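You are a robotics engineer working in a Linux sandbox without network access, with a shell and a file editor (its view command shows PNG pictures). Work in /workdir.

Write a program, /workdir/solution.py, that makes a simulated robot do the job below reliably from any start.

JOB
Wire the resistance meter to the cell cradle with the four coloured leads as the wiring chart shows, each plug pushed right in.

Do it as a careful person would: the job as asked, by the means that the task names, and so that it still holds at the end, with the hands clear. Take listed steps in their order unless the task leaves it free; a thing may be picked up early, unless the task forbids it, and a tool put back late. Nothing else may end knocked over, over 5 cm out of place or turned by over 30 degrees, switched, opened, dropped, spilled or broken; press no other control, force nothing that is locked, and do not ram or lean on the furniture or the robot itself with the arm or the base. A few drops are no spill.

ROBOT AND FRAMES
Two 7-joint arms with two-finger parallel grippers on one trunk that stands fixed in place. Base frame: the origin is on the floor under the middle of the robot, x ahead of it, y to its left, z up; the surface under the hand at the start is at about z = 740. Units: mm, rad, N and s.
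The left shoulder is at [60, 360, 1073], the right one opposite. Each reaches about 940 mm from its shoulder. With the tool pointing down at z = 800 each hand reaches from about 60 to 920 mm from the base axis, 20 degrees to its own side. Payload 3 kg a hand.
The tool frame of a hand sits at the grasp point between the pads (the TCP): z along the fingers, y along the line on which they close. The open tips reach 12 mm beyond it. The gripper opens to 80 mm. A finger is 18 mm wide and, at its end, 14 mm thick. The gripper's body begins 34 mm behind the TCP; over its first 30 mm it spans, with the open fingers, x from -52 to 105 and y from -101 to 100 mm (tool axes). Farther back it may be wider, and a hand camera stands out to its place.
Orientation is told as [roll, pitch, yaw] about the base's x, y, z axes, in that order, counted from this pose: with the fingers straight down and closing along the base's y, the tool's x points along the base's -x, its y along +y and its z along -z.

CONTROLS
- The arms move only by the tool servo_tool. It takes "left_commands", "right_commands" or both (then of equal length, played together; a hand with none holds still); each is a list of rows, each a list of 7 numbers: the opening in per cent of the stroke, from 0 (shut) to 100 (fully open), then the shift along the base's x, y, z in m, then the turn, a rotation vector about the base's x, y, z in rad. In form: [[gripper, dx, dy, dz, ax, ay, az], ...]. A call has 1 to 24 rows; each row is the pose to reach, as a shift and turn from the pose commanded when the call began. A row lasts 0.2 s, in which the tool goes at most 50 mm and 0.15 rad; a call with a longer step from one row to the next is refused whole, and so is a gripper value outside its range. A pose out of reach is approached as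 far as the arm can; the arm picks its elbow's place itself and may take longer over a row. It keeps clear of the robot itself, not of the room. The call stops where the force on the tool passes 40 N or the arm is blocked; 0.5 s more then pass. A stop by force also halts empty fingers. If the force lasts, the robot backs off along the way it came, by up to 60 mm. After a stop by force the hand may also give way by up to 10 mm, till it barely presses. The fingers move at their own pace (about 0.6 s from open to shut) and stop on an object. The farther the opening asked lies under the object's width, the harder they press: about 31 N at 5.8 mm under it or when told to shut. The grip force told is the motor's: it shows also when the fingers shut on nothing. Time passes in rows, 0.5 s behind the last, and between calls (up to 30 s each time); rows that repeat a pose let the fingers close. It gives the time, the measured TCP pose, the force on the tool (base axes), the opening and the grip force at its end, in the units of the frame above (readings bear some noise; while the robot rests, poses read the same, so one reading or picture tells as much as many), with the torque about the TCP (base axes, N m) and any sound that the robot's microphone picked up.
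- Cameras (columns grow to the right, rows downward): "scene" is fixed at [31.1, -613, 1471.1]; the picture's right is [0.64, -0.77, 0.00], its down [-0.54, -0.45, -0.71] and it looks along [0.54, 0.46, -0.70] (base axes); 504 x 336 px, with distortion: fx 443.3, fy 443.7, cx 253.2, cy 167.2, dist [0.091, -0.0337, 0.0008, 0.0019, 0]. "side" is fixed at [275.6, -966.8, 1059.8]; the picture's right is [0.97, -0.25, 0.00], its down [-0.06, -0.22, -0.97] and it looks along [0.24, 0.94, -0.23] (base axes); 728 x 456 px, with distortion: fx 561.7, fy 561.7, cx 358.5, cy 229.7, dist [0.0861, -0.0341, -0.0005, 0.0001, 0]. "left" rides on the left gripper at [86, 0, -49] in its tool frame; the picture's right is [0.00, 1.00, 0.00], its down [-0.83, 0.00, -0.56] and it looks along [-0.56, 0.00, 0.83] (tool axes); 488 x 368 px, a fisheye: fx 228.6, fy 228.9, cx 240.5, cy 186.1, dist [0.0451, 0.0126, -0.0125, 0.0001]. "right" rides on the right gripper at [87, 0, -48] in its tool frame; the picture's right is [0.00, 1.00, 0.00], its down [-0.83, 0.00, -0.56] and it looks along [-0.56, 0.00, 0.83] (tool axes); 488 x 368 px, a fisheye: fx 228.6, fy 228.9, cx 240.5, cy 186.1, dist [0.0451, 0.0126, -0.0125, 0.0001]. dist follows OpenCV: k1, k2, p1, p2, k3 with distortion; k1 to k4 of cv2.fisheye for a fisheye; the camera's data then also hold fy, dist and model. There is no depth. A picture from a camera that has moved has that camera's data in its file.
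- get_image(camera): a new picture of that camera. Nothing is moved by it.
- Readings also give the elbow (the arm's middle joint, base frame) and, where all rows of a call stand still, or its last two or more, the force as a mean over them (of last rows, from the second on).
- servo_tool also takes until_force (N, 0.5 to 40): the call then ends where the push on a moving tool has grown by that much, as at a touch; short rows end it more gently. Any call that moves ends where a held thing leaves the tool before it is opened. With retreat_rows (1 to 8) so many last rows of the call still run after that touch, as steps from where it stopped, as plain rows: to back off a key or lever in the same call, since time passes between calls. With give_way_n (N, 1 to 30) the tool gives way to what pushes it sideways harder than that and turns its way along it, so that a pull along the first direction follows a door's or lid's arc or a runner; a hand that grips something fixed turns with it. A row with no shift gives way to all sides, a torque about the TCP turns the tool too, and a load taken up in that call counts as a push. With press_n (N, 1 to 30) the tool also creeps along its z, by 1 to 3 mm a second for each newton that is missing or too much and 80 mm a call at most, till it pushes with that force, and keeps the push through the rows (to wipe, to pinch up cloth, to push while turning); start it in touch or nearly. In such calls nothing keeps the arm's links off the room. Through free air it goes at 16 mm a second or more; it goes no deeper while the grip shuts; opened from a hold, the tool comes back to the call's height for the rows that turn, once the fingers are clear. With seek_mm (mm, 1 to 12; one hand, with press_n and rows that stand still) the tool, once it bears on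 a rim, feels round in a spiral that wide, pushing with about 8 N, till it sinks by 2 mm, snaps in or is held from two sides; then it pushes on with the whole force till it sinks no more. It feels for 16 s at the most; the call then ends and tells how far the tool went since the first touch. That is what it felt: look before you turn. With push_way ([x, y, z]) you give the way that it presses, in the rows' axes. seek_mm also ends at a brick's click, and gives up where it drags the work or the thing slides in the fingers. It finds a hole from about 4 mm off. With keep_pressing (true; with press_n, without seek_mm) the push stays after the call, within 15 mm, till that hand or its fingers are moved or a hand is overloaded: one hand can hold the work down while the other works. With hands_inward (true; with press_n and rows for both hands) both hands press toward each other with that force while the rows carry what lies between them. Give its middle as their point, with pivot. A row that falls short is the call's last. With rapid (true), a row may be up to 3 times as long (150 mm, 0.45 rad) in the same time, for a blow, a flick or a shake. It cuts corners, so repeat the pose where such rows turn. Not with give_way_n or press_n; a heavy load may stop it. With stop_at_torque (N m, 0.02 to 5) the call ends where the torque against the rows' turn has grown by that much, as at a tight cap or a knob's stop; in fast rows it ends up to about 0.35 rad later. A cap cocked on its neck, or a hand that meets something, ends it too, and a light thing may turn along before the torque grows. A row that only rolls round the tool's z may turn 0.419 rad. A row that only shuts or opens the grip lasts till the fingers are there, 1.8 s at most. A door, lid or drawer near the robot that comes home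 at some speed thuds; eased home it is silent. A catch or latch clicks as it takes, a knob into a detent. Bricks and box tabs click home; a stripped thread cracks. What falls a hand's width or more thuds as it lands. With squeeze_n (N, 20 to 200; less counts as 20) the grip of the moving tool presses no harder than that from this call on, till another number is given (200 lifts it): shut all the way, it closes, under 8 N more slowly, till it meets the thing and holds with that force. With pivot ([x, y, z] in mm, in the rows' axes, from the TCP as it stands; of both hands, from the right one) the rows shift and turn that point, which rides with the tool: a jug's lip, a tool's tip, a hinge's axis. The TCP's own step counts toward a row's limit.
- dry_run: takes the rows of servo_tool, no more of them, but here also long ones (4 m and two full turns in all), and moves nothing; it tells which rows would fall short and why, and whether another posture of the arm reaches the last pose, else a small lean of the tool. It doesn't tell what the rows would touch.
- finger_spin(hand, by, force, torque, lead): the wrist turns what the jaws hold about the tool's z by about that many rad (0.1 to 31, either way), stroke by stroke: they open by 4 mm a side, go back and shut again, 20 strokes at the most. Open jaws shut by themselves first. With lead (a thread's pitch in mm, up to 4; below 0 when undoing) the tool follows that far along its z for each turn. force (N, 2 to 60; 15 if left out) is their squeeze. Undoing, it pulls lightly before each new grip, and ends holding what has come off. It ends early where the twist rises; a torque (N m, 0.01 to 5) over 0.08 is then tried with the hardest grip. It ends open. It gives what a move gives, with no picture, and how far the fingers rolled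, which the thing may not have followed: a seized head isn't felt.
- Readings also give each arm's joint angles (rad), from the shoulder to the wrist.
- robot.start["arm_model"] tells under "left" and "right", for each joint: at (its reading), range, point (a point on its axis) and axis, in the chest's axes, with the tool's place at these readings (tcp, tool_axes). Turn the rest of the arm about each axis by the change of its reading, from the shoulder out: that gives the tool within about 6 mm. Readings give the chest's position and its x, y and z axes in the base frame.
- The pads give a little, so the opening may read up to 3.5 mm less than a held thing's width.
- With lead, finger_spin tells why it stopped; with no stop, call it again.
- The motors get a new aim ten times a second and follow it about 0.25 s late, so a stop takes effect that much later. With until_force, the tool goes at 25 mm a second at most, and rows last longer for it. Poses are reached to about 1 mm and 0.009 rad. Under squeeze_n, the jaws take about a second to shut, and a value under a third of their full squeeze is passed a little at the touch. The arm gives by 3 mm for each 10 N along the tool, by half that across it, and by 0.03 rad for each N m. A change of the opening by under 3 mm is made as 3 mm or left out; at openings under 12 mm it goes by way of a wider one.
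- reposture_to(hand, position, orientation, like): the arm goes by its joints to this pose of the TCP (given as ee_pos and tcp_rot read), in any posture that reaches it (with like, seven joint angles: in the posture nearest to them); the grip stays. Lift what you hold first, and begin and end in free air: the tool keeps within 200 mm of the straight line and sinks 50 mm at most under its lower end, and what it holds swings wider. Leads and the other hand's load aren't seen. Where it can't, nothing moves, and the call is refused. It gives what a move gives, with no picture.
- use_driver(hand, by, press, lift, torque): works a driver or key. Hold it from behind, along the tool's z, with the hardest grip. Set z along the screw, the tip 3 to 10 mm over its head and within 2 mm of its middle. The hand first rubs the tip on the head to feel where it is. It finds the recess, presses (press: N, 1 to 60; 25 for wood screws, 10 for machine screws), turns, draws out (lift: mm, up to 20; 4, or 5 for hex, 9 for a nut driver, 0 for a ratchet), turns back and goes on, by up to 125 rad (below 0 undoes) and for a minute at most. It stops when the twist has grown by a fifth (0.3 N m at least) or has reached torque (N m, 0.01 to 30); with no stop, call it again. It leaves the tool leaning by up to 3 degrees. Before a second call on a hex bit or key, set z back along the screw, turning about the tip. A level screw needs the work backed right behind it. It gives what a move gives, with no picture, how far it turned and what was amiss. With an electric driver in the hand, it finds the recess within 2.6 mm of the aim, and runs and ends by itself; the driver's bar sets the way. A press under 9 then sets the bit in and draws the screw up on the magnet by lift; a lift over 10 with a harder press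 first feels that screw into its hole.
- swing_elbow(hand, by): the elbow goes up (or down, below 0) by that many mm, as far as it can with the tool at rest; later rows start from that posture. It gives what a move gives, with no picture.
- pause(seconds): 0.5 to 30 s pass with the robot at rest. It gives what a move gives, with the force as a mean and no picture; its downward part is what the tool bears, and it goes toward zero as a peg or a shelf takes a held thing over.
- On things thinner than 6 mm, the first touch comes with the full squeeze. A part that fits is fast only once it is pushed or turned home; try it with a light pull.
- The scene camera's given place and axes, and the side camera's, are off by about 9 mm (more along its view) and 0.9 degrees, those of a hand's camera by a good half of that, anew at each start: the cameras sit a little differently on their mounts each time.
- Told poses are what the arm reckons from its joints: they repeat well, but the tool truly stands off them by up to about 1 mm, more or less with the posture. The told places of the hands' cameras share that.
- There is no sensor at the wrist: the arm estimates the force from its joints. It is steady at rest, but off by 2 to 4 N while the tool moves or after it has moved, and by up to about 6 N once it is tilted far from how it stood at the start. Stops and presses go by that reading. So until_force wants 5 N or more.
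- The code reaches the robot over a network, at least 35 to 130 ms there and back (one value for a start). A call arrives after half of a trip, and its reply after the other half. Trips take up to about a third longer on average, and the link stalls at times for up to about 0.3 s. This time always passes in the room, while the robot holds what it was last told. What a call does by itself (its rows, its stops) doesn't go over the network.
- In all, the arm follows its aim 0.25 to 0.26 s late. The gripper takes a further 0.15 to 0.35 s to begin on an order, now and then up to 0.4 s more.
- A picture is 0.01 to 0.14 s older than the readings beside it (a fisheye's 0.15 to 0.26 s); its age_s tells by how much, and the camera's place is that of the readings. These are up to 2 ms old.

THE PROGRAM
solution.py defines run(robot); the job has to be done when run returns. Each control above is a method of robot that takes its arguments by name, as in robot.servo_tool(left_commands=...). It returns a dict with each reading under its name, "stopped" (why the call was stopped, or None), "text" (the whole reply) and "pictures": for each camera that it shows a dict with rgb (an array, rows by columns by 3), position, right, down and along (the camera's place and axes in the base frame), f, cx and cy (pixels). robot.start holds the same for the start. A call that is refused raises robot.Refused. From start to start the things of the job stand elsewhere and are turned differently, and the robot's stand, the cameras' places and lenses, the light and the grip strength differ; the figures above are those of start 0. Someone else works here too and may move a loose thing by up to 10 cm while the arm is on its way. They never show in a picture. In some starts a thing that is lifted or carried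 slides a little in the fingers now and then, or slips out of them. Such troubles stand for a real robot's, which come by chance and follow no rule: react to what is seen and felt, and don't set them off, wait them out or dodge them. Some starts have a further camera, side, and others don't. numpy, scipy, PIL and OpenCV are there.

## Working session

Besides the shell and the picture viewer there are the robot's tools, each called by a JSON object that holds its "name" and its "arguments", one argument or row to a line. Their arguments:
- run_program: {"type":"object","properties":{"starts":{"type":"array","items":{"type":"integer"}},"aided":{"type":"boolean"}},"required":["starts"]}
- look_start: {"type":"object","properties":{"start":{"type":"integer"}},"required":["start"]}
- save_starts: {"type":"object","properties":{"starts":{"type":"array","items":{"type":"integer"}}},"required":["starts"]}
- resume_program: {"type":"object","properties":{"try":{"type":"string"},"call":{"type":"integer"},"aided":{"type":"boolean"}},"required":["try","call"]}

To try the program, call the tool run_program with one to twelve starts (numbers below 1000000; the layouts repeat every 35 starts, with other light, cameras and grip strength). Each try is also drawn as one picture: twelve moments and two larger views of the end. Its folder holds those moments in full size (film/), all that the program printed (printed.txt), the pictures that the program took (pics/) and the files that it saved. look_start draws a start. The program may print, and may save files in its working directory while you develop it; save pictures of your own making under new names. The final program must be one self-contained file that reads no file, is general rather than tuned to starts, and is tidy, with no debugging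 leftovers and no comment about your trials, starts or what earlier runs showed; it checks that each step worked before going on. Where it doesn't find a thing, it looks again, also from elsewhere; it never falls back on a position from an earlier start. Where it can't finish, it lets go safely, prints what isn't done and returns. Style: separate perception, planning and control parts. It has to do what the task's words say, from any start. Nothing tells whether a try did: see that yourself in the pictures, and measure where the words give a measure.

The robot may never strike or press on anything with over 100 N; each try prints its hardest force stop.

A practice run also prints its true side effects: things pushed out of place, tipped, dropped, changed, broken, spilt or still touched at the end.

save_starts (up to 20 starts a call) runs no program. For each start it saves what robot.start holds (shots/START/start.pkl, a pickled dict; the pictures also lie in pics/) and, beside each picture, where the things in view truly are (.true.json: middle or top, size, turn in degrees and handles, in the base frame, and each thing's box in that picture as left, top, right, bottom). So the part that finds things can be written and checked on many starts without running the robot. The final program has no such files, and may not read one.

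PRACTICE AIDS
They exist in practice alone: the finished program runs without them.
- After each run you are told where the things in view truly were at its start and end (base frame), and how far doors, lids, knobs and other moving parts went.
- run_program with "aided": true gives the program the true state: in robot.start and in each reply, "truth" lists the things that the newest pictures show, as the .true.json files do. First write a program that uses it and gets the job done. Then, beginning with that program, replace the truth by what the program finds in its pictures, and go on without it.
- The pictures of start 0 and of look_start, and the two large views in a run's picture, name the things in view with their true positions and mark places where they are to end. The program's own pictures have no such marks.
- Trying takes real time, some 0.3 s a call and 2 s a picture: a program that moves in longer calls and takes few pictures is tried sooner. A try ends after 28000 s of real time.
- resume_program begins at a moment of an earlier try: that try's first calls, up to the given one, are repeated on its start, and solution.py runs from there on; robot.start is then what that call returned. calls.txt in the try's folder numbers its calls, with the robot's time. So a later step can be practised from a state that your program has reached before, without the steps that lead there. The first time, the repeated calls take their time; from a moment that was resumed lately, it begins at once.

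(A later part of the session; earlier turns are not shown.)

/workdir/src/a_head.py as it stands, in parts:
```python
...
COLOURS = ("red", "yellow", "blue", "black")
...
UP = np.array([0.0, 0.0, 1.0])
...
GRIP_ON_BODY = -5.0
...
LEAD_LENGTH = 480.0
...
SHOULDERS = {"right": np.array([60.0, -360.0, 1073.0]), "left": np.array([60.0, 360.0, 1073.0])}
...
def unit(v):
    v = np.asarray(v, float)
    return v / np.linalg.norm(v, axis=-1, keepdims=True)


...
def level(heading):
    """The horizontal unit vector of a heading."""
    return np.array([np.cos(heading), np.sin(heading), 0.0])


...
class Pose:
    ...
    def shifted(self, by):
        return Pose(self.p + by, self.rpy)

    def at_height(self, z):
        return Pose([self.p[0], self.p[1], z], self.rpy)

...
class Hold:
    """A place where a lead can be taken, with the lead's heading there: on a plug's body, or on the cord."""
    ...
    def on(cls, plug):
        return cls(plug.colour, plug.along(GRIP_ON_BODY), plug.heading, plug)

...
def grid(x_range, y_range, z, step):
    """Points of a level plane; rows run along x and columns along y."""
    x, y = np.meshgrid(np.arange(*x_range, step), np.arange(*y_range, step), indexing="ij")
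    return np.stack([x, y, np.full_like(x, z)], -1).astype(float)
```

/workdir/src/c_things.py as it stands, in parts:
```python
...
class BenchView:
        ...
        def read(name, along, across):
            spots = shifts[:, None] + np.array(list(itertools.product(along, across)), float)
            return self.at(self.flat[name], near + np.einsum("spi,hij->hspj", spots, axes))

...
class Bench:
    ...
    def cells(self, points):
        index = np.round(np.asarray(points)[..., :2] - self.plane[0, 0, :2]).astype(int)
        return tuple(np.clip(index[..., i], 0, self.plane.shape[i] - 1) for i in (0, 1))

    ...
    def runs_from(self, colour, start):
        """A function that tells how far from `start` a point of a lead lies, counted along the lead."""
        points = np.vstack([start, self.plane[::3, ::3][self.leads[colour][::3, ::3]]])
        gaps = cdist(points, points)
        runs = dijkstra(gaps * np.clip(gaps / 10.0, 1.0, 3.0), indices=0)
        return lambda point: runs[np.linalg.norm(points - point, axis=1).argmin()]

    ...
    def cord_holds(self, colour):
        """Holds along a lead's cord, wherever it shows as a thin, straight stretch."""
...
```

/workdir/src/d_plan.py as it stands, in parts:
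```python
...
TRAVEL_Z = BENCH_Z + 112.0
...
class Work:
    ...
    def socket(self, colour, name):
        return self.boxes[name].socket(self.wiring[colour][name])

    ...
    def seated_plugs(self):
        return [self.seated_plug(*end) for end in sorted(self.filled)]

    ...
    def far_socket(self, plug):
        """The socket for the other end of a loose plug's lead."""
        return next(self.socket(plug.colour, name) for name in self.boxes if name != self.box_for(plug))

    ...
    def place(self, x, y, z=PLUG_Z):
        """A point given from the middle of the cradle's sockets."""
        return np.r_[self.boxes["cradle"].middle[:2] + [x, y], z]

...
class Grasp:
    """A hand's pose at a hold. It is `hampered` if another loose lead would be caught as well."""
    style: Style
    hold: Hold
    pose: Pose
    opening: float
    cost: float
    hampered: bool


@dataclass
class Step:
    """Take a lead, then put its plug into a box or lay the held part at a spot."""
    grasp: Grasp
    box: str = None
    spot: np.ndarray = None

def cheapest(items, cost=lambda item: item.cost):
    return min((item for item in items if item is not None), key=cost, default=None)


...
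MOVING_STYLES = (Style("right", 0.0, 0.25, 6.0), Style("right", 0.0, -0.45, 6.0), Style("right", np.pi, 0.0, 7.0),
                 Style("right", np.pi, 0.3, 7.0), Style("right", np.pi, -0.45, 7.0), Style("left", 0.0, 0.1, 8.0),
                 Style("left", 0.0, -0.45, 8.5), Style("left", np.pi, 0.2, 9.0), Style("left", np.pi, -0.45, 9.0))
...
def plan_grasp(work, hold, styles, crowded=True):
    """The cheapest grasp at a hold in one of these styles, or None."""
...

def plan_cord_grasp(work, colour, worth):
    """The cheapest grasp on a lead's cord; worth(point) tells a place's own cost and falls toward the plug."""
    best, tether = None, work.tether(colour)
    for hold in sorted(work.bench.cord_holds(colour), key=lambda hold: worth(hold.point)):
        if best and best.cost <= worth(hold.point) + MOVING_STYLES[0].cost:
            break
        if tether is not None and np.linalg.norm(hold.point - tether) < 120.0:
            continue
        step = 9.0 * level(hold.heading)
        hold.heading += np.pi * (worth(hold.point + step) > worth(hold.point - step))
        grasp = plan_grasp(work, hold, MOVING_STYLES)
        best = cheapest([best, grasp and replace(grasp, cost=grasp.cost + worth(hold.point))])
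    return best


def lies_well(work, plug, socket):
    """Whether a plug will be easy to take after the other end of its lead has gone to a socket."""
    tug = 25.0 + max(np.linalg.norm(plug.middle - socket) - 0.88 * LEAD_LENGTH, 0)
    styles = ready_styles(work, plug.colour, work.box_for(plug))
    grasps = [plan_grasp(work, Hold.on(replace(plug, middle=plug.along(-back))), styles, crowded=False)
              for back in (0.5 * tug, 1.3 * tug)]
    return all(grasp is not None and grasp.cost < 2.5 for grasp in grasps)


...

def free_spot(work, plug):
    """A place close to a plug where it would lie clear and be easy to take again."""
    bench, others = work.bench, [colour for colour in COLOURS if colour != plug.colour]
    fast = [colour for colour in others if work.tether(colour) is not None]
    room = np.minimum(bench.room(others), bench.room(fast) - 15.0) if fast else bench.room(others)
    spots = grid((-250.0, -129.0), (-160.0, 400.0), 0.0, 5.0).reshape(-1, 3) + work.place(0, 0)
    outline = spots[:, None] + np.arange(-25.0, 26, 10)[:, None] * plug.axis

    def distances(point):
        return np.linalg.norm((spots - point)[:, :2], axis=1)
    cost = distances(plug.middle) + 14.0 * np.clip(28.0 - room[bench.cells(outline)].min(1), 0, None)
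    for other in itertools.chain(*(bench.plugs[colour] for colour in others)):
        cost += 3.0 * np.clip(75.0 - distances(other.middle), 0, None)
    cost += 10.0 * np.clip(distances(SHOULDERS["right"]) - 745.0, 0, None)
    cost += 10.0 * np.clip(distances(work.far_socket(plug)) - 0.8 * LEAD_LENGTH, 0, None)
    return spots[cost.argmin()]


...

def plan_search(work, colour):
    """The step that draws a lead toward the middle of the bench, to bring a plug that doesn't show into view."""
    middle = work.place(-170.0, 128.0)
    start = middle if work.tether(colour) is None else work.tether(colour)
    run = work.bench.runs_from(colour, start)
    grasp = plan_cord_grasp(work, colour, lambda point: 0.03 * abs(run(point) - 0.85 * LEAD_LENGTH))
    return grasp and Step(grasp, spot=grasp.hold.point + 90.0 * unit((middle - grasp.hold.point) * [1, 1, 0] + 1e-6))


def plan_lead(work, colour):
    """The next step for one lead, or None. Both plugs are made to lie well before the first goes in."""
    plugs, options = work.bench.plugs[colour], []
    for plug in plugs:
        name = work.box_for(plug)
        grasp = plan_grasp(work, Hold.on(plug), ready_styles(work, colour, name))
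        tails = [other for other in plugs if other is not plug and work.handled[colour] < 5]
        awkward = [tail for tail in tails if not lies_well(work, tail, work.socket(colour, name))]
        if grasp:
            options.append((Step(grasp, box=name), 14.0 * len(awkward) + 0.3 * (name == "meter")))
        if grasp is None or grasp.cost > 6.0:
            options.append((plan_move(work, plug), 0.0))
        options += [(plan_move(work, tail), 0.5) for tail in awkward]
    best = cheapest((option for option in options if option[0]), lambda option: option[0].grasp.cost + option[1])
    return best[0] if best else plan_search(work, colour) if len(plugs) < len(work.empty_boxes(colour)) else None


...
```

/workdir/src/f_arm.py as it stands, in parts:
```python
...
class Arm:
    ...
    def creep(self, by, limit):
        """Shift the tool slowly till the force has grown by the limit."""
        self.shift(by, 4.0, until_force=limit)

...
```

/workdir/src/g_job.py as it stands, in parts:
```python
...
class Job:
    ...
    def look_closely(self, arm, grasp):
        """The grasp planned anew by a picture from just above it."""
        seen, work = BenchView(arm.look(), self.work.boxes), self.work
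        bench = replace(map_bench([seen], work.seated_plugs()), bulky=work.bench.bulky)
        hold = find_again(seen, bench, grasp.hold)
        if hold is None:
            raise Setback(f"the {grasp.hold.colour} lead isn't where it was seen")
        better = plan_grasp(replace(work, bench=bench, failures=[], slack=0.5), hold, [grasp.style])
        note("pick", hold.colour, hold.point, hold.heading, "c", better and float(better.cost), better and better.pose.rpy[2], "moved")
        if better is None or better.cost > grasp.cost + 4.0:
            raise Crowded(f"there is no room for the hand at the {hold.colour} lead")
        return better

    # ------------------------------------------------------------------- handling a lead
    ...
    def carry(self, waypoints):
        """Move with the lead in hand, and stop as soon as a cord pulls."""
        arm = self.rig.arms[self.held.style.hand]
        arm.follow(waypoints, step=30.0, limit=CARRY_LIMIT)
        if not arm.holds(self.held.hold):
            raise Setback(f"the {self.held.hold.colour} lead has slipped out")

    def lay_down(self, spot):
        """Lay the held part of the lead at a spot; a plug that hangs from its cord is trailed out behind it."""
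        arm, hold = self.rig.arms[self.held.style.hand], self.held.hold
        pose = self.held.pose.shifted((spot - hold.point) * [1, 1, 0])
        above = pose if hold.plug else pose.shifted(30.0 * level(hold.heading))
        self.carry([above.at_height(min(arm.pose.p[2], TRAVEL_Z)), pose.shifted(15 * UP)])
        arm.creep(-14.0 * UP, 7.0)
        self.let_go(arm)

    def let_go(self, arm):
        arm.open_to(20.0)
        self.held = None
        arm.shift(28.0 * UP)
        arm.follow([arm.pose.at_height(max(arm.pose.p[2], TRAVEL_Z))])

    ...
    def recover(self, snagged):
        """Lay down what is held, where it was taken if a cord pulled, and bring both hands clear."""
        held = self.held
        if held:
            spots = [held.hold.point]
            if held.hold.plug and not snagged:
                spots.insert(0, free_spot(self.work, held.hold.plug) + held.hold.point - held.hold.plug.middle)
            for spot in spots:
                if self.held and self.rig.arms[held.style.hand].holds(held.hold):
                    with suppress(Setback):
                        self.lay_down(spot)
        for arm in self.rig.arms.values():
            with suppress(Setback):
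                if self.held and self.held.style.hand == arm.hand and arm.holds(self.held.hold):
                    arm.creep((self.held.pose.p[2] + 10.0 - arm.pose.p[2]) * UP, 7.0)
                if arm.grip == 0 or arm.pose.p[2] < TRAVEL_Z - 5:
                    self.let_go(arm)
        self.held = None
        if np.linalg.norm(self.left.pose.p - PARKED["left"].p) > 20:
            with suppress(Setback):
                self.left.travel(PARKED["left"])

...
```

View /workdir/v/a.png

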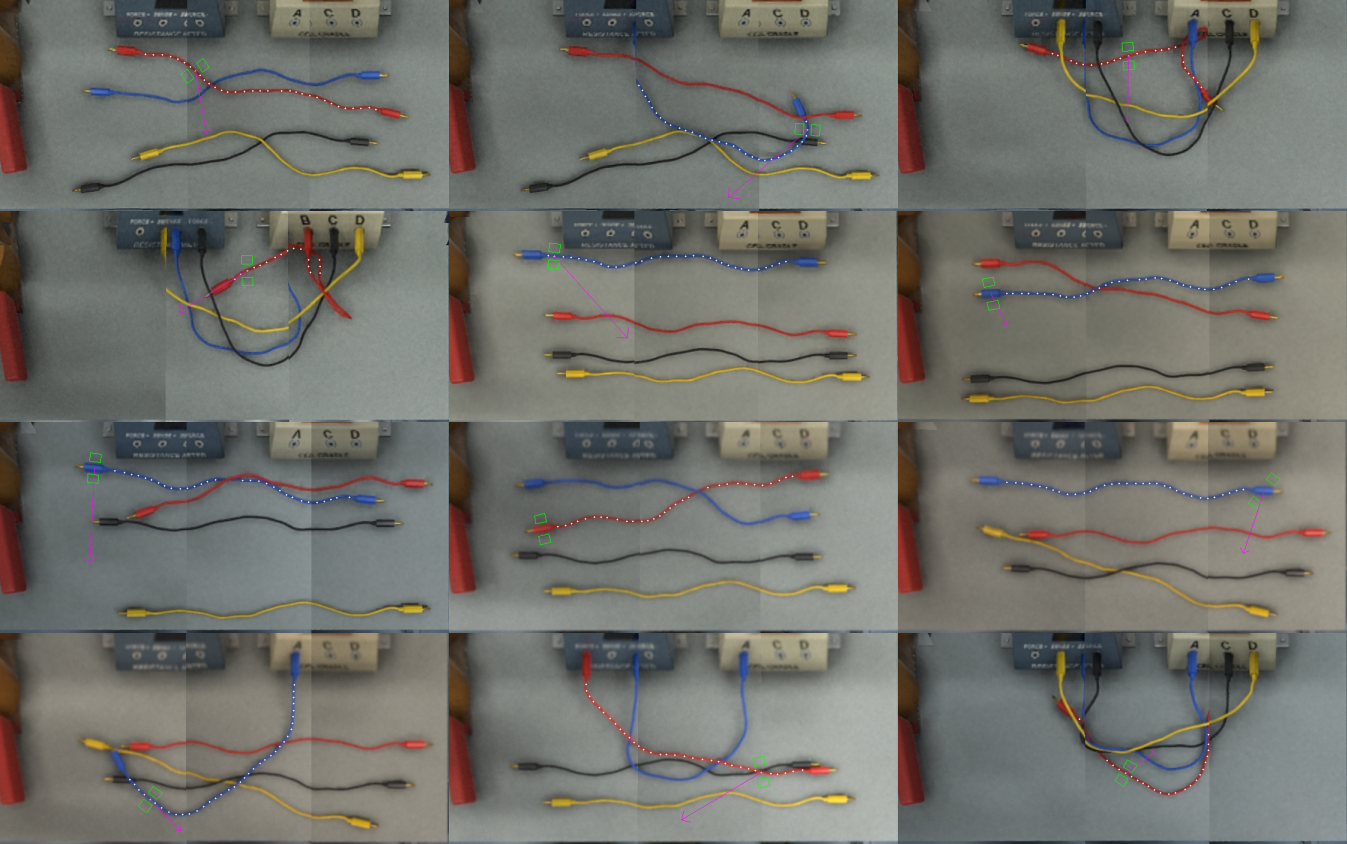

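```bash
cd /workdir && python - <<'E'
p='src/d_plan.py'; s=open(p).read()
old=s[s.index("def free_spot("):s.index("def plan_search(")]
s=s.replace(old,'''def free_spot(work, grasp, plug):
    """Where to lay what a grasp holds so that this plug lies clear, close by, and is easy to take again."""
    bench, others = work.bench, [colour for colour in COLOURS if colour != plug.colour]
    fast = [colour for colour in others if work.tether(colour) is not None]
    room = np.minimum(bench.room(others), bench.room(fast) - 15.0) if fast else bench.room(others)
    places = grid((-250.0, -129.0), (-160.0, 400.0), 0.0, 5.0).reshape(-1, 3) + work.place(0, 0)
    outline = places[:, None] + np.arange(-25.0, 26, 10)[:, None] * grasp.toward_plug
    spots = places - grasp.run * grasp.toward_plug

    def distance(points, other):
        return np.linalg.norm((points - other)[:, :2], axis=1)

    def excess(amount):
        return np.clip(amount, 0, None)
    cost = distance(places, plug.middle) + 14.0 * excess(28.0 - room[bench.cells(outline)].min(1))
    cost += 5.0 * excess(22.0 - room[bench.cells(spots)])
    for other in itertools.chain(*(bench.plugs[colour] for colour in others)):
        cost += 3.0 * excess(75.0 - distance(places, other.middle))
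    limits = [distance(places, SHOULDERS["right"]) - 745.0, distance(spots, SHOULDERS[grasp.style.hand]) - 760.0,
              distance(places, work.far_socket(plug)) - 0.8 * LEAD_LENGTH,
              distance(spots, np.clip(spots, work.place(-270.0, -175.0), work.place(-115.0, 420.0)))]
    if work.tether(plug.colour) is not None:
        limits.append(distance(spots, work.tether(plug.colour)) - (0.85 * LEAD_LENGTH - grasp.run))
    return spots[(cost + 20.0 * excess(limits).sum(0)).argmin()]


def plan_move(work, plug):
    """The step that moves a plug to a free spot, by its body or by its cord; or None."""
    grasp = plan_grasp(work, Hold.on(plug), MOVING_STYLES)
    if grasp is None or grasp.cost > 8.0:
        grasp = cheapest([grasp, plan_cord_grasp(work, plug.colour, work.bench.runs_from(plug.colour, plug.middle))])
    return grasp and Step(grasp, spot=free_spot(work, grasp, plug))


''')
old=s[s.index("def plan_cord_grasp("):s.index("def lies_well(")]
s=s.replace(old,'''def plan_cord_grasp(work, colour, run):
    """The cheapest grasp on a lead's cord, near a plug if it can be; run(point) tells how far off that is."""
    best, tether = None, work.tether(colour)
    for hold in sorted(work.bench.cord_holds(colour), key=lambda hold: run(hold.point)):
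        price = 0.5 + 0.035 * run(hold.point)
        if run(hold.point) > 0.65 * LEAD_LENGTH or (best and best.cost <= price + MOVING_STYLES[0].cost):
            break
        if tether is not None and np.linalg.norm(hold.point - tether) < 120.0:
            continue
        step = 9.0 * level(hold.heading)
        hold.heading += np.pi * (run(hold.point + step) > run(hold.point - step))
        grasp = plan_grasp(work, hold, MOVING_STYLES)
        best = cheapest([best, grasp and replace(grasp, cost=grasp.cost + price, run=0.9 * run(hold.point))])
    return best


''')
s=s.replace('''    hampered: bool

''','''    hampered: bool
    run: float = -GRIP_ON_BODY

    @property
    def toward_plug(self):
        """The way in which the lead leaves the shut fingers for its plug, which lies `run` farther on."""
        return level(self.pose.rpy[2] - self.style.turn)

''')
s=s.replace('''    run = work.bench.runs_from(colour, start)
    grasp = plan_cord_grasp(work, colour, lambda point: 0.03 * abs(run(point) - 0.85 * LEAD_LENGTH))
''','''    run = work.bench.runs_from(colour, start)
    farthest = max((run(hold.point) for hold in work.bench.cord_holds(colour)), default=0.0)
    grasp = plan_cord_grasp(work, colour, lambda point: min(farthest, LEAD_LENGTH) - run(point) + 50.0 if run(point) < 500 else 999)
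''')
s=s.replace('''        awkward = [tail for tail in tails if not lies_well(work, tail, work.socket(colour, name))]
        if grasp:
            options.append((Step(grasp, box=name), 14.0 * len(awkward) + 0.3 * (name == "meter")))
        if grasp is None or grasp.cost > 6.0:
            options.append((plan_move(work, plug), 0.0))
        options += [(plan_move(work, tail), 0.5) for tail in awkward]
''','''        if grasp:
            awkward = [tail for tail in tails if not lies_well(work, tail, work.socket(colour, name))]
            options.append((Step(grasp, box=name), 20.0 * len(awkward) + 0.3 * (name == "meter")))
            options += [(plan_move(work, tail), 0.5) for tail in awkward]
        if grasp is None or grasp.cost > 6.0:
            options.append((plan_move(work, plug), 0.0))
''')
old=s[s.index("def plan_search("):s.index("def plan_lead(")]
s=s.replace(old,'''def plan_search(work, colour):
    """The step that draws a lead toward the middle of the bench, to bring a plug that doesn't show into view."""
    bench, middle = work.bench, work.place(-170.0, 128.0)
    known = [plug.middle for plug in bench.plugs[colour] + work.seated_plugs() if plug.colour == colour]
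    run = bench.runs_from(colour, known[0] if known else middle)
    ends = [hold.point for hold in bench.cord_holds(colour) if run(hold.point) < 1.2 * LEAD_LENGTH]
    grasp = ends and plan_cord_grasp(work, colour, bench.runs_from(colour, max(ends, key=run)))
    if not grasp:
        return None
    return Step(grasp, spot=grasp.hold.point + 90.0 * unit((middle - grasp.hold.point) * [1, 1, 0] + 1e-6))


''')
open(p,'w').write(s)
p='src/g_job.py'; s=open(p).read()
s=s.replace("        return better\n","        return replace(better, run=grasp.run)\n")
old=s[s.index("    def lay_down"):s.index("    def let_go")]
s=s.replace(old,'''    def lay_down(self, spot):
        """Lay the held part of the lead at a spot; a plug that hangs from its cord is trailed out behind it."""
        arm, held = self.rig.arms[self.held.style.hand], self.held
        pose = held.pose.shifted((spot - held.hold.point) * [1, 1, 0])
        above = pose.shifted(min(0.5 * held.run, 70.0) * held.toward_plug)
        self.carry([above.at_height(min(arm.pose.p[2], TRAVEL_Z)), pose.shifted(15 * UP)])
        arm.creep(-14.0 * UP, 7.0)
        self.let_go(arm)

''')
s=s.replace("free_spot(self.work, held.hold.plug) + held.hold.point - held.hold.plug.middle","free_spot(self.work, held, held.hold.plug)")
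open(p,'w').write(s)
E
./build.sh; python replan.py 013_start31:23 013_start31:48 013_start31:178 013_start31:999 013_start2:21 013_start8:21 013_start23:21 013_start18:21 013_start27:21 013_start27:69 013_start18:96 013_start23:279
```

```text
013_start31:23 0 red right cord c11.8 [-0.25  0.61] None [525.005  21.541 746.5  ] 1.0s
013_start31:48 1 blue right cord c8.2 [-0.25 -0.06] None [ 613.121 -159.871  746.5  ] 0.3s
013_start31:178 6 red right cord c14.4 [ 0.45 -1.5 ] None [574.284 -97.544 746.5  ] 2.1s
013_start31:999 7 red right cord c11.3 [-0.   -1.54] None [ 575.647 -104.915  746.5  ] 0.6s
013_start2:21 0 blue left cord c10.7 [0.45 1.5 ] None [632.51 -42.68 746.5 ] 0.8s
013_start8:21 0 blue right plug c7.0 [-0.25  1.77] None [654.466  81.639 746.5  ] 0.4s
013_start23:21 0 blue left plug c8.8 [0.45 1.47] None [608.812  62.392 746.5  ] 1.1s
013_start18:21 0 red right cord c15.1 [0.45 2.81] None [ 492.855 -239.677  746.5  ] 1.6s
013_start27:21 0 blue right plug c8.7 [-0.3   0.92] None [ 627.273 -285.102  746.5  ] 0.7s
013_start27:69 1 blue right cord c9.8 [-0.25  0.92] None [514.848 -63.636 746.5  ] 0.9s
013_start18:96 3 red right cord c12.6 [-0.25 -1.38] None [ 415.346 -115.834  746.5  ] 1.9s
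013_start23:279 7 red right cord c16.2 [-0.25  1.02] None [ 529.551 -242.427  746.5  ] 0.8s
```

View /workdir/v/a.png

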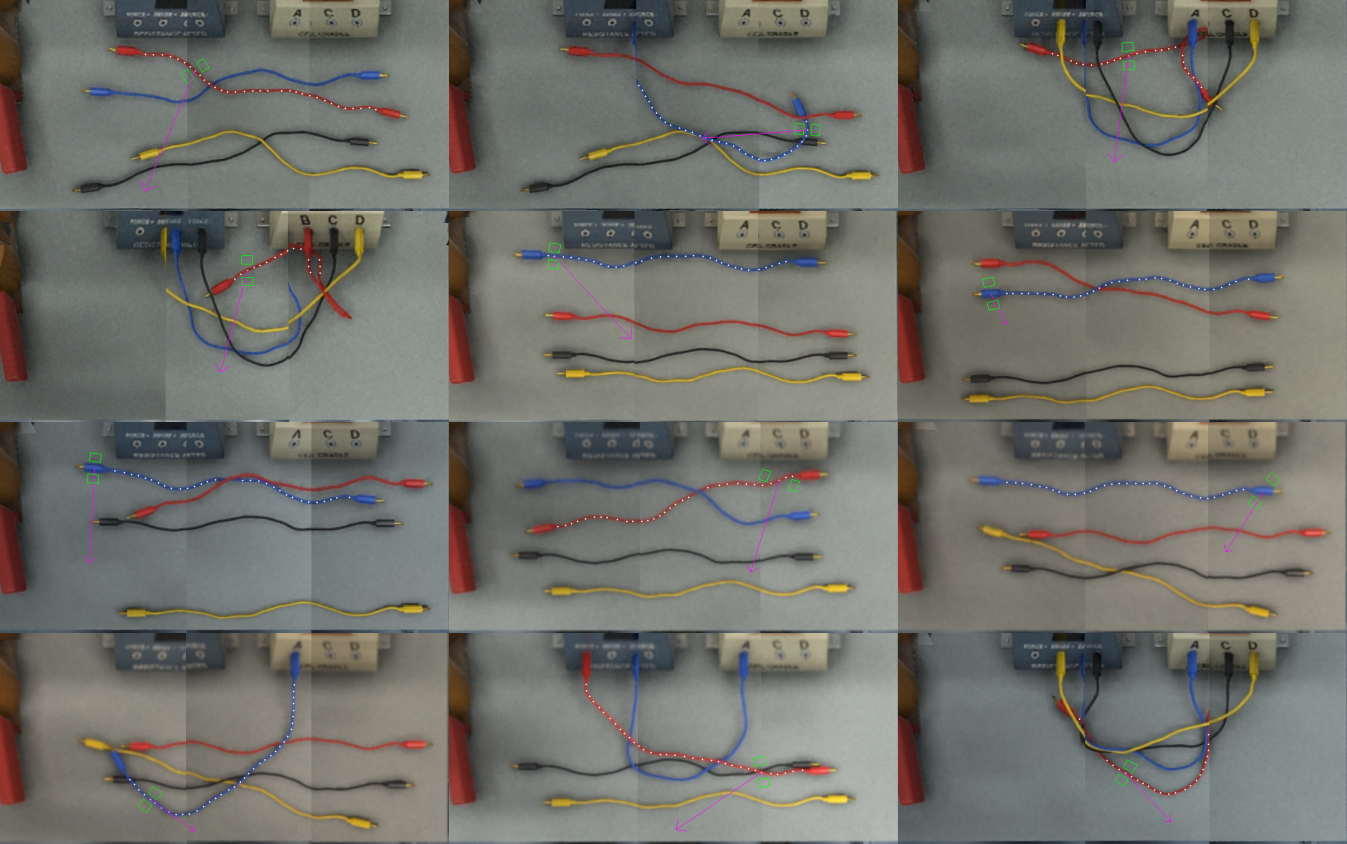

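{"name": "run_program", "arguments": {
  "starts": [31,2,18,6,33,13],
  "aided": true
}}

```text
start 31: the program ran to its end; ended at 667 s after 299 calls; force stops 0; side effects: none; picture: runs/014_start31/film.png
truly, at the start (base frame, mm): red lead middle [703.0, -165.0, 744.0]; red plug middle [760.0, 56.0, 746.0], turned -5.0 degrees; red plug middle [655.0, -393.0, 746.0], turned 166.0 degrees; yellow lead middle [585.0, -203.0, 746.0]; yellow plug middle [587.0, 19.0, 746.0], turned -164.0 degrees; yellow plug middle [553.0, -427.0, 746.0], turned 0.0 degrees; blue lead middle [705.0, -130.0, 743.0]; blue plug middle [692.0, 100.0, 746.0], turned -3.0 degrees; blue plug middle [719.0, -359.0, 746.0], turned -179.0 degrees; black lead middle [586.0, -112.0, 744.0]; black plug middle [531.0, 116.0, 746.0], turned -172.0 degrees; black plug middle [608.0, -341.0, 746.0], turned -5.0 degrees; red tape gun middle [709.0, 264.0, 769.0], turned 10.0 degrees; scrap tray middle [630.0, -635.0, 755.0], turned -87.0 degrees; brown carton right bottom flap middle [588.0, 465.0, 744.0], turned to -0.0 degrees (shut 90.0, open 0.0)
truly, at the end (base frame, mm): red lead middle [675.0, -107.0, 754.0]; red plug middle [774.0, 35.0, 774.0], turned 92.0 degrees; red plug middle [774.0, -259.0, 774.0], turned -88.0 degrees; yellow lead middle [684.0, -168.0, 768.0]; yellow plug middle [774.0, -3.0, 774.0], turned 86.0 degrees; yellow plug middle [774.0, -335.0, 774.0], turned 90.0 degrees; blue lead middle [677.0, -102.0, 759.0]; blue plug middle [774.0, -41.0, 774.0], turned -89.0 degrees; blue plug middle [774.0, -221.0, 774.0], turned 90.0 degrees; black lead middle [657.0, -187.0, 758.0]; black plug middle [774.0, -79.0, 774.0], turned 88.0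 degrees; black plug middle [774.0, -297.0, 774.0], turned 92.0 degrees; scrap tray middle [630.0, -635.0, 755.0], turned -87.0 degrees; brown carton back bottom flap middle [584.0, 495.0, 751.0], turned to 0.0 degrees (shut 90.0, open 0.0); brown carton right bottom flap middle [588.0, 465.0, 744.0], turned to -0.0 degrees (shut 90.0, open 0.0); burnt anvil middle [685.0, -730.0, 754.0], turned -90.0 degrees
truly, parts that move: brown carton right bottom flap turns from 90 (shut) to 0 (open) degrees: -0 at the start, -0 to -0 on the way, -0 at the end; brown carton back bottom flap turns from 90 (shut) to 0 (open) degrees: 0 at the start, 0 to 0 on the way, 0 at the end; brown carton right wall turns from 90 (shut) to 0 (open) degrees: 2 at the start, 2 to 2 on the way, 2 at the end

start 2: the program ran to its end; ended at 701 s after 315 calls; force stops 0; side effects: none; picture: runs/014_start2/film.png
truly, at the start (base frame, mm): red lead middle [656.0, -158.0, 743.0]; red plug middle [670.0, 75.0, 746.0], turned 177.0 degrees; red plug middle [642.0, -392.0, 746.0], turned 177.0 degrees; yellow lead middle [571.0, -180.0, 743.0]; yellow plug middle [574.0, 54.0, 746.0], turned -180.0 degrees; yellow plug middle [570.0, -414.0, 746.0], turned 180.0 degrees; blue lead middle [765.0, -109.0, 743.0]; blue plug middle [772.0, 126.0, 746.0], turned -2.0 degrees; blue plug middle [761.0, -342.0, 746.0], turned 179.0 degrees; black lead middle [603.0, -158.0, 743.0]; black plug middle [605.0, 76.0, 746.0], turned 0.0 degrees; black plug middle [605.0, -392.0, 746.0], turned -180.0 degrees; red tape gun middle [709.0, 264.0, 769.0], turned 10.0 degrees
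truly, at the end (base frame, mm): red lead middle [674.0, -112.0, 755.0]; red plug middle [774.0, 35.0, 774.0], turned 92.0 degrees; red plug middle [774.0, -259.0, 774.0], turned 86.0 degrees; yellow lead middle [685.0, -170.0, 764.0]; yellow plug middle [774.0, -2.0, 774.0], turned -150.0 degrees; yellow plug middle [774.0, -335.0, 774.0], turned -78.0 degrees; blue lead middle [655.0, -141.0, 756.0]; blue plug middle [774.0, -41.0, 774.0], turned 88.0 degrees; blue plug middle [774.0, -221.0, 774.0], turned 91.0 degrees; black lead middle [661.0, -183.0, 754.0]; black plug middle [774.0, -79.0, 774.0], turned -94.0 degrees; black plug middle [774.0, -297.0, 774.0], turned -81.0 degrees; scrap tray middle [630.0, -635.0, 755.0], turned -87.0 degrees; brown carton back bottom flap middle [583.0, 495.0, 751.0], turned to 0.0 degrees (shut 90.0, open 0.0); brown carton right bottom flap middle [587.0, 465.0, 744.0], turned to -0.0 degrees (shut 90.0, open 0.0); burnt anvil middle [685.0, -730.0, 754.0], turned -90.0 degrees
truly, parts that move: brown carton back bottom flap turns from 90 (shut) to 0 (open) degrees: 0 at the start, 0 to 0 on the way, 0 at the end; brown carton right bottom flap turns from 90 (shut) to 0 (open) degrees: -0 at the start, -0 to -0 on the way, -0 at the end; brown carton right wall turns from 90 (shut) to 0 (open) degrees: 2 at the start, 2 to 2 on the way, 2 at the end; brown carton back wall turns from 90 (shut) to 0 (open) degrees: 178 at the start, 178 to 178 on the way, 178 at the end

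start 18: the program ran to its end; ended at 642 s after 291 calls; force stops 0; side effects: none; picture: runs/014_start18/film.png
truly, at the start (base frame, mm): red lead middle [612.0, -117.0, 743.0]; red plug middle [566.0, 110.0, 746.0], turned -169.0 degrees; red plug middle [656.0, -345.0, 746.0], turned -176.0 degrees; yellow lead middle [464.0, -156.0, 743.0]; yellow plug middle [462.0, 79.0, 746.0], turned -178.0 degrees; yellow plug middle [467.0, -389.0, 746.0], turned -179.0 degrees; blue lead middle [623.0, -105.0, 744.0]; blue plug middle [640.0, 126.0, 746.0], turned -173.0 degrees; blue plug middle [589.0, -328.0, 746.0], turned 5.0 degrees; black lead middle [519.0, -100.0, 743.0]; black plug middle [522.0, 134.0, 746.0], turned 0.0 degrees; black plug middle [520.0, -334.0, 746.0], turned 180.0 degrees; red tape gun middle [609.0, 264.0, 769.0], turned 10.0 degrees; scrap tray middle [530.0, -635.0, 755.0], turned -87.0 degrees
truly, at the end (base frame, mm): red lead middle [579.0, -109.0, 760.0]; red plug middle [674.0, 35.0, 774.0], turned 90.0 degrees; red plug middle [674.0, -259.0, 774.0], turned 90.0 degrees; yellow lead middle [584.0, -171.0, 767.0]; yellow plug middle [674.0, -3.0, 774.0], turned 94.0 degrees; yellow plug middle [674.0, -335.0, 774.0], turned 87.0 degrees; blue lead middle [563.0, -149.0, 759.0]; blue plug middle [674.0, -41.0, 774.0], turned -90.0 degrees; blue plug middle [674.0, -221.0, 774.0], turned 92.0 degrees; black lead middle [562.0, -172.0, 754.0]; black plug middle [674.0, -79.0, 774.0], turned 92.0 degrees; black plug middle [674.0, -297.0, 774.0], turned 83.0 degrees; scrap tray middle [530.0, -635.0, 755.0], turned -87.0 degrees; brown carton back bottom flap middle [483.0, 495.0, 751.0], turned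 to 0.0 degrees (shut 90.0, open 0.0); brown carton right bottom flap middle [487.0, 465.0, 744.0], turned to -0.0 degrees (shut 90.0, open 0.0); brown carton right wall middle [570.0, 465.0, 744.0], turned to 2.0 degrees (shut 90.0, open 0.0)
truly, parts that move: brown carton back bottom flap turns from 90 (shut) to 0 (open) degrees: 0 at the start, 0 to 0 on the way, 0 at the end; brown carton right bottom flap turns from 90 (shut) to 0 (open) degrees: -0 at the start, -0 to -0 on the way, -0 at the end; brown carton right wall turns from 90 (shut) to 0 (open) degrees: 2 at the start, 2 to 2 on the way, 2 at the end; brown carton back wall turns from 90 (shut) to 0 (open) degrees: 178 at the start, 178 to 178 on the way, 178 at the end

start 6: the program ran to its end; ended at 574 s after 248 calls; force stops 0; side effects: none; picture: runs/014_start6/film.png
truly, at the start (base frame, mm): red lead middle [612.0, -110.0, 743.0]; red plug middle [629.0, 123.0, 746.0], turned 176.0 degrees; red plug middle [594.0, -343.0, 746.0], turned 176.0 degrees; yellow lead middle [378.0, -104.0, 743.0]; yellow plug middle [370.0, 131.0, 746.0], turned -177.0 degrees; yellow plug middle [387.0, -337.0, 746.0], turned -178.0 degrees; blue lead middle [542.0, -186.0, 743.0]; blue plug middle [526.0, 48.0, 746.0], turned 4.0 degrees; blue plug middle [561.0, -418.0, 746.0], turned -176.0 degrees; black lead middle [448.0, -114.0, 743.0]; black plug middle [420.0, 118.0, 746.0], turned 7.0 degrees; black plug middle [479.0, -346.0, 746.0], turned -173.0 degrees; red tape gun middle [559.0, 264.0, 769.0], turned 10.0 degrees; wiring chart middle [839.0, -149.0, 919.0], turned -88.0 degrees; scrap tray middle [480.0, -635.0, 755.0], turned -87.0 degrees
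truly, at the end (base frame, mm): red lead middle [544.0, -132.0, 756.0]; red plug middle [624.0, 35.0, 774.0], turned -90.0 degrees; red plug middle [624.0, -259.0, 774.0], turned 90.0 degrees; yellow lead middle [535.0, -172.0, 762.0]; yellow plug middle [624.0, -3.0, 774.0], turned 90.0 degrees; yellow plug middle [624.0, -335.0, 774.0], turned 43.0 degrees; blue lead middle [539.0, -165.0, 755.0]; blue plug middle [624.0, -41.0, 774.0], turned 90.0 degrees; blue plug middle [624.0, -221.0, 774.0], turned -90.0 degrees; black lead middle [512.0, -187.0, 753.0]; black plug middle [624.0, -79.0, 774.0], turned 93.0 degrees; black plug middle [624.0, -297.0, 774.0], turned 85.0 degrees; brown carton right bottom flap middle [437.0, 465.0, 744.0], turned to -0.0 degrees (shut 90.0, open 0.0); brown carton back bottom flap middle [433.0, 495.0, 751.0], turned to 0.0 degrees (shut 90.0, open 0.0); scrap tray middle [480.0, -635.0, 755.0], turned -87.0 degrees; brown carton right wall middle [520.0, 465.0, 744.0], turned to 2.0 degrees (shut 90.0, open 0.0)
truly, parts that move: brown carton right bottom flap turns from 90 (shut) to 0 (open) degrees: -0 at the start, -0 to -0 on the way, -0 at the end; brown carton back bottom flap turns from 90 (shut) to 0 (open) degrees: 0 at the start, 0 to 0 on the way, 0 at the end; brown carton right wall turns from 90 (shut) to 0 (open) degrees: 2 at the start, 2 to 2 on the way, 2 at the end; brown carton back wall turns from 90 (shut) to 0 (open) degrees: 178 at the start, 178 to 178 on the way, 178 at the end

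start 33: the program ran to its end; ended at 590 s after 277 calls; force stops 0; side effects: none; picture: runs/014_start33/film.png
truly, at the start (base frame, mm): red lead middle [618.0, -214.0, 743.0]; red plug middle [568.0, 14.0, 746.0], turned -168.0 degrees; red plug middle [667.0, -443.0, 746.0], turned -167.0 degrees; yellow lead middle [457.0, -110.0, 743.0]; yellow plug middle [469.0, 124.0, 746.0], turned 178.0 degrees; yellow plug middle [447.0, -343.0, 746.0], turned 177.0 degrees; blue lead middle [669.0, -113.0, 743.0]; blue plug middle [682.0, 122.0, 746.0], turned -3.0 degrees; blue plug middle [659.0, -345.0, 746.0], turned 177.0 degrees; black lead middle [487.0, -189.0, 743.0]; black plug middle [527.0, 42.0, 746.0], turned -9.0 degrees; black plug middle [451.0, -420.0, 746.0], turned 171.0 degrees; scrap tray middle [530.0, -635.0, 755.0], turned -87.0 degrees; red tape gun middle [609.0, 264.0, 769.0], turned 10.0 degrees
truly, at the end (base frame, mm): red lead middle [580.0, -122.0, 756.0]; red plug middle [674.0, 36.0, 774.0], turned 89.0 degrees; red plug middle [674.0, -259.0, 774.0], turned -86.0 degrees; yellow lead middle [586.0, -171.0, 762.0]; yellow plug middle [674.0, -3.0, 774.0], turned 90.0 degrees; yellow plug middle [674.0, -335.0, 774.0], turned -78.0 degrees; blue lead middle [558.0, -129.0, 754.0]; blue plug middle [674.0, -41.0, 774.0], turned 94.0 degrees; blue plug middle [674.0, -221.0, 774.0], turned 88.0 degrees; black lead middle [562.0, -188.0, 755.0]; black plug middle [674.0, -79.0, 774.0], turned 93.0 degrees; black plug middle [674.0, -297.0, 774.0], turned -3.0 degrees; scrap tray middle [530.0, -635.0, 755.0], turned -87.0 degrees; brown carton back bottom flap middle [483.0, 495.0, 751.0], turned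 to 0.0 degrees (shut 90.0, open 0.0); brown carton right bottom flap middle [487.0, 465.0, 744.0], turned to -0.0 degrees (shut 90.0, open 0.0); brown carton right wall middle [570.0, 465.0, 744.0], turned to 2.0 degrees (shut 90.0, open 0.0)
truly, parts that move: brown carton back bottom flap turns from 90 (shut) to 0 (open) degrees: 0 at the start, 0 to 0 on the way, 0 at the end; brown carton right bottom flap turns from 90 (shut) to 0 (open) degrees: -0 at the start, -0 to -0 on the way, -0 at the end; brown carton right wall turns from 90 (shut) to 0 (open) degrees: 2 at the start, 2 to 2 on the way, 2 at the end; brown carton back wall turns from 90 (shut) to 0 (open) degrees: 178 at the start, 178 to 178 on the way, 178 at the end

start 13: the program ran to its end; ended at 597 s after 267 calls; force stops 0; side effects: none; picture: runs/014_start13/film.png
truly, at the start (base frame, mm): red lead middle [613.0, -193.0, 743.0]; red plug middle [572.0, 35.0, 746.0], turned -172.0 degrees; red plug middle [642.0, -421.0, 746.0], turned 177.0 degrees; yellow lead middle [430.0, -153.0, 743.0]; yellow plug middle [421.0, 82.0, 746.0], turned -177.0 degrees; yellow plug middle [440.0, -386.0, 746.0], turned -177.0 degrees; blue lead middle [621.0, -109.0, 744.0]; blue plug middle [655.0, 121.0, 746.0], turned -4.0 degrees; blue plug middle [598.0, -334.0, 746.0], turned 9.0 degrees; black lead middle [548.0, -204.0, 743.0]; black plug middle [533.0, 29.0, 746.0], turned 4.0 degrees; black plug middle [567.0, -437.0, 746.0], turned -176.0 degrees; red tape gun middle [609.0, 264.0, 769.0], turned 10.0 degrees; scrap tray middle [530.0, -635.0, 755.0], turned -87.0 degrees; shipping label middle [788.0, 435.0, 815.0], turned -90.0 degrees
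truly, at the end (base frame, mm): red lead middle [576.0, -116.0, 754.0]; red plug middle [674.0, 35.0, 774.0], turned 91.0 degrees; red plug middle [674.0, -259.0, 774.0], turned -47.0 degrees; yellow lead middle [586.0, -172.0, 762.0]; yellow plug middle [674.0, -3.0, 774.0], turned 95.0 degrees; yellow plug middle [674.0, -335.0, 774.0], turned -82.0 degrees; blue lead middle [559.0, -129.0, 754.0]; blue plug middle [674.0, -41.0, 774.0], turned -94.0 degrees; blue plug middle [674.0, -221.0, 774.0], turned 88.0 degrees; black lead middle [562.0, -187.0, 755.0]; black plug middle [674.0, -79.0, 774.0], turned 92.0 degrees; black plug middle [674.0, -297.0, 774.0], turned 82.0 degrees; scrap tray middle [530.0, -635.0, 755.0], turned -87.0 degrees; brown carton back bottom flap middle [483.0, 495.0, 751.0], turned to 0.0 degrees (shut 90.0, open 0.0); brown carton right bottom flap middle [487.0, 465.0, 744.0], turned to -0.0 degrees (shut 90.0, open 0.0); brown carton right wall middle [570.0, 465.0, 744.0], turned to 2.0 degrees (shut 90.0, open 0.0)
truly, parts that move: brown carton back bottom flap turns from 90 (shut) to 0 (open) degrees: 0 at the start, 0 to 0 on the way, 0 at the end; brown carton right bottom flap turns from 90 (shut) to 0 (open) degrees: -0 at the start, -0 to -0 on the way, -0 at the end; brown carton right wall turns from 90 (shut) to 0 (open) degrees: 2 at the start, 2 to 2 on the way, 2 at the end; brown carton back wall turns from 90 (shut) to 0 (open) degrees: 178 at the start, 178 to 178 on the way, 178 at the end
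```

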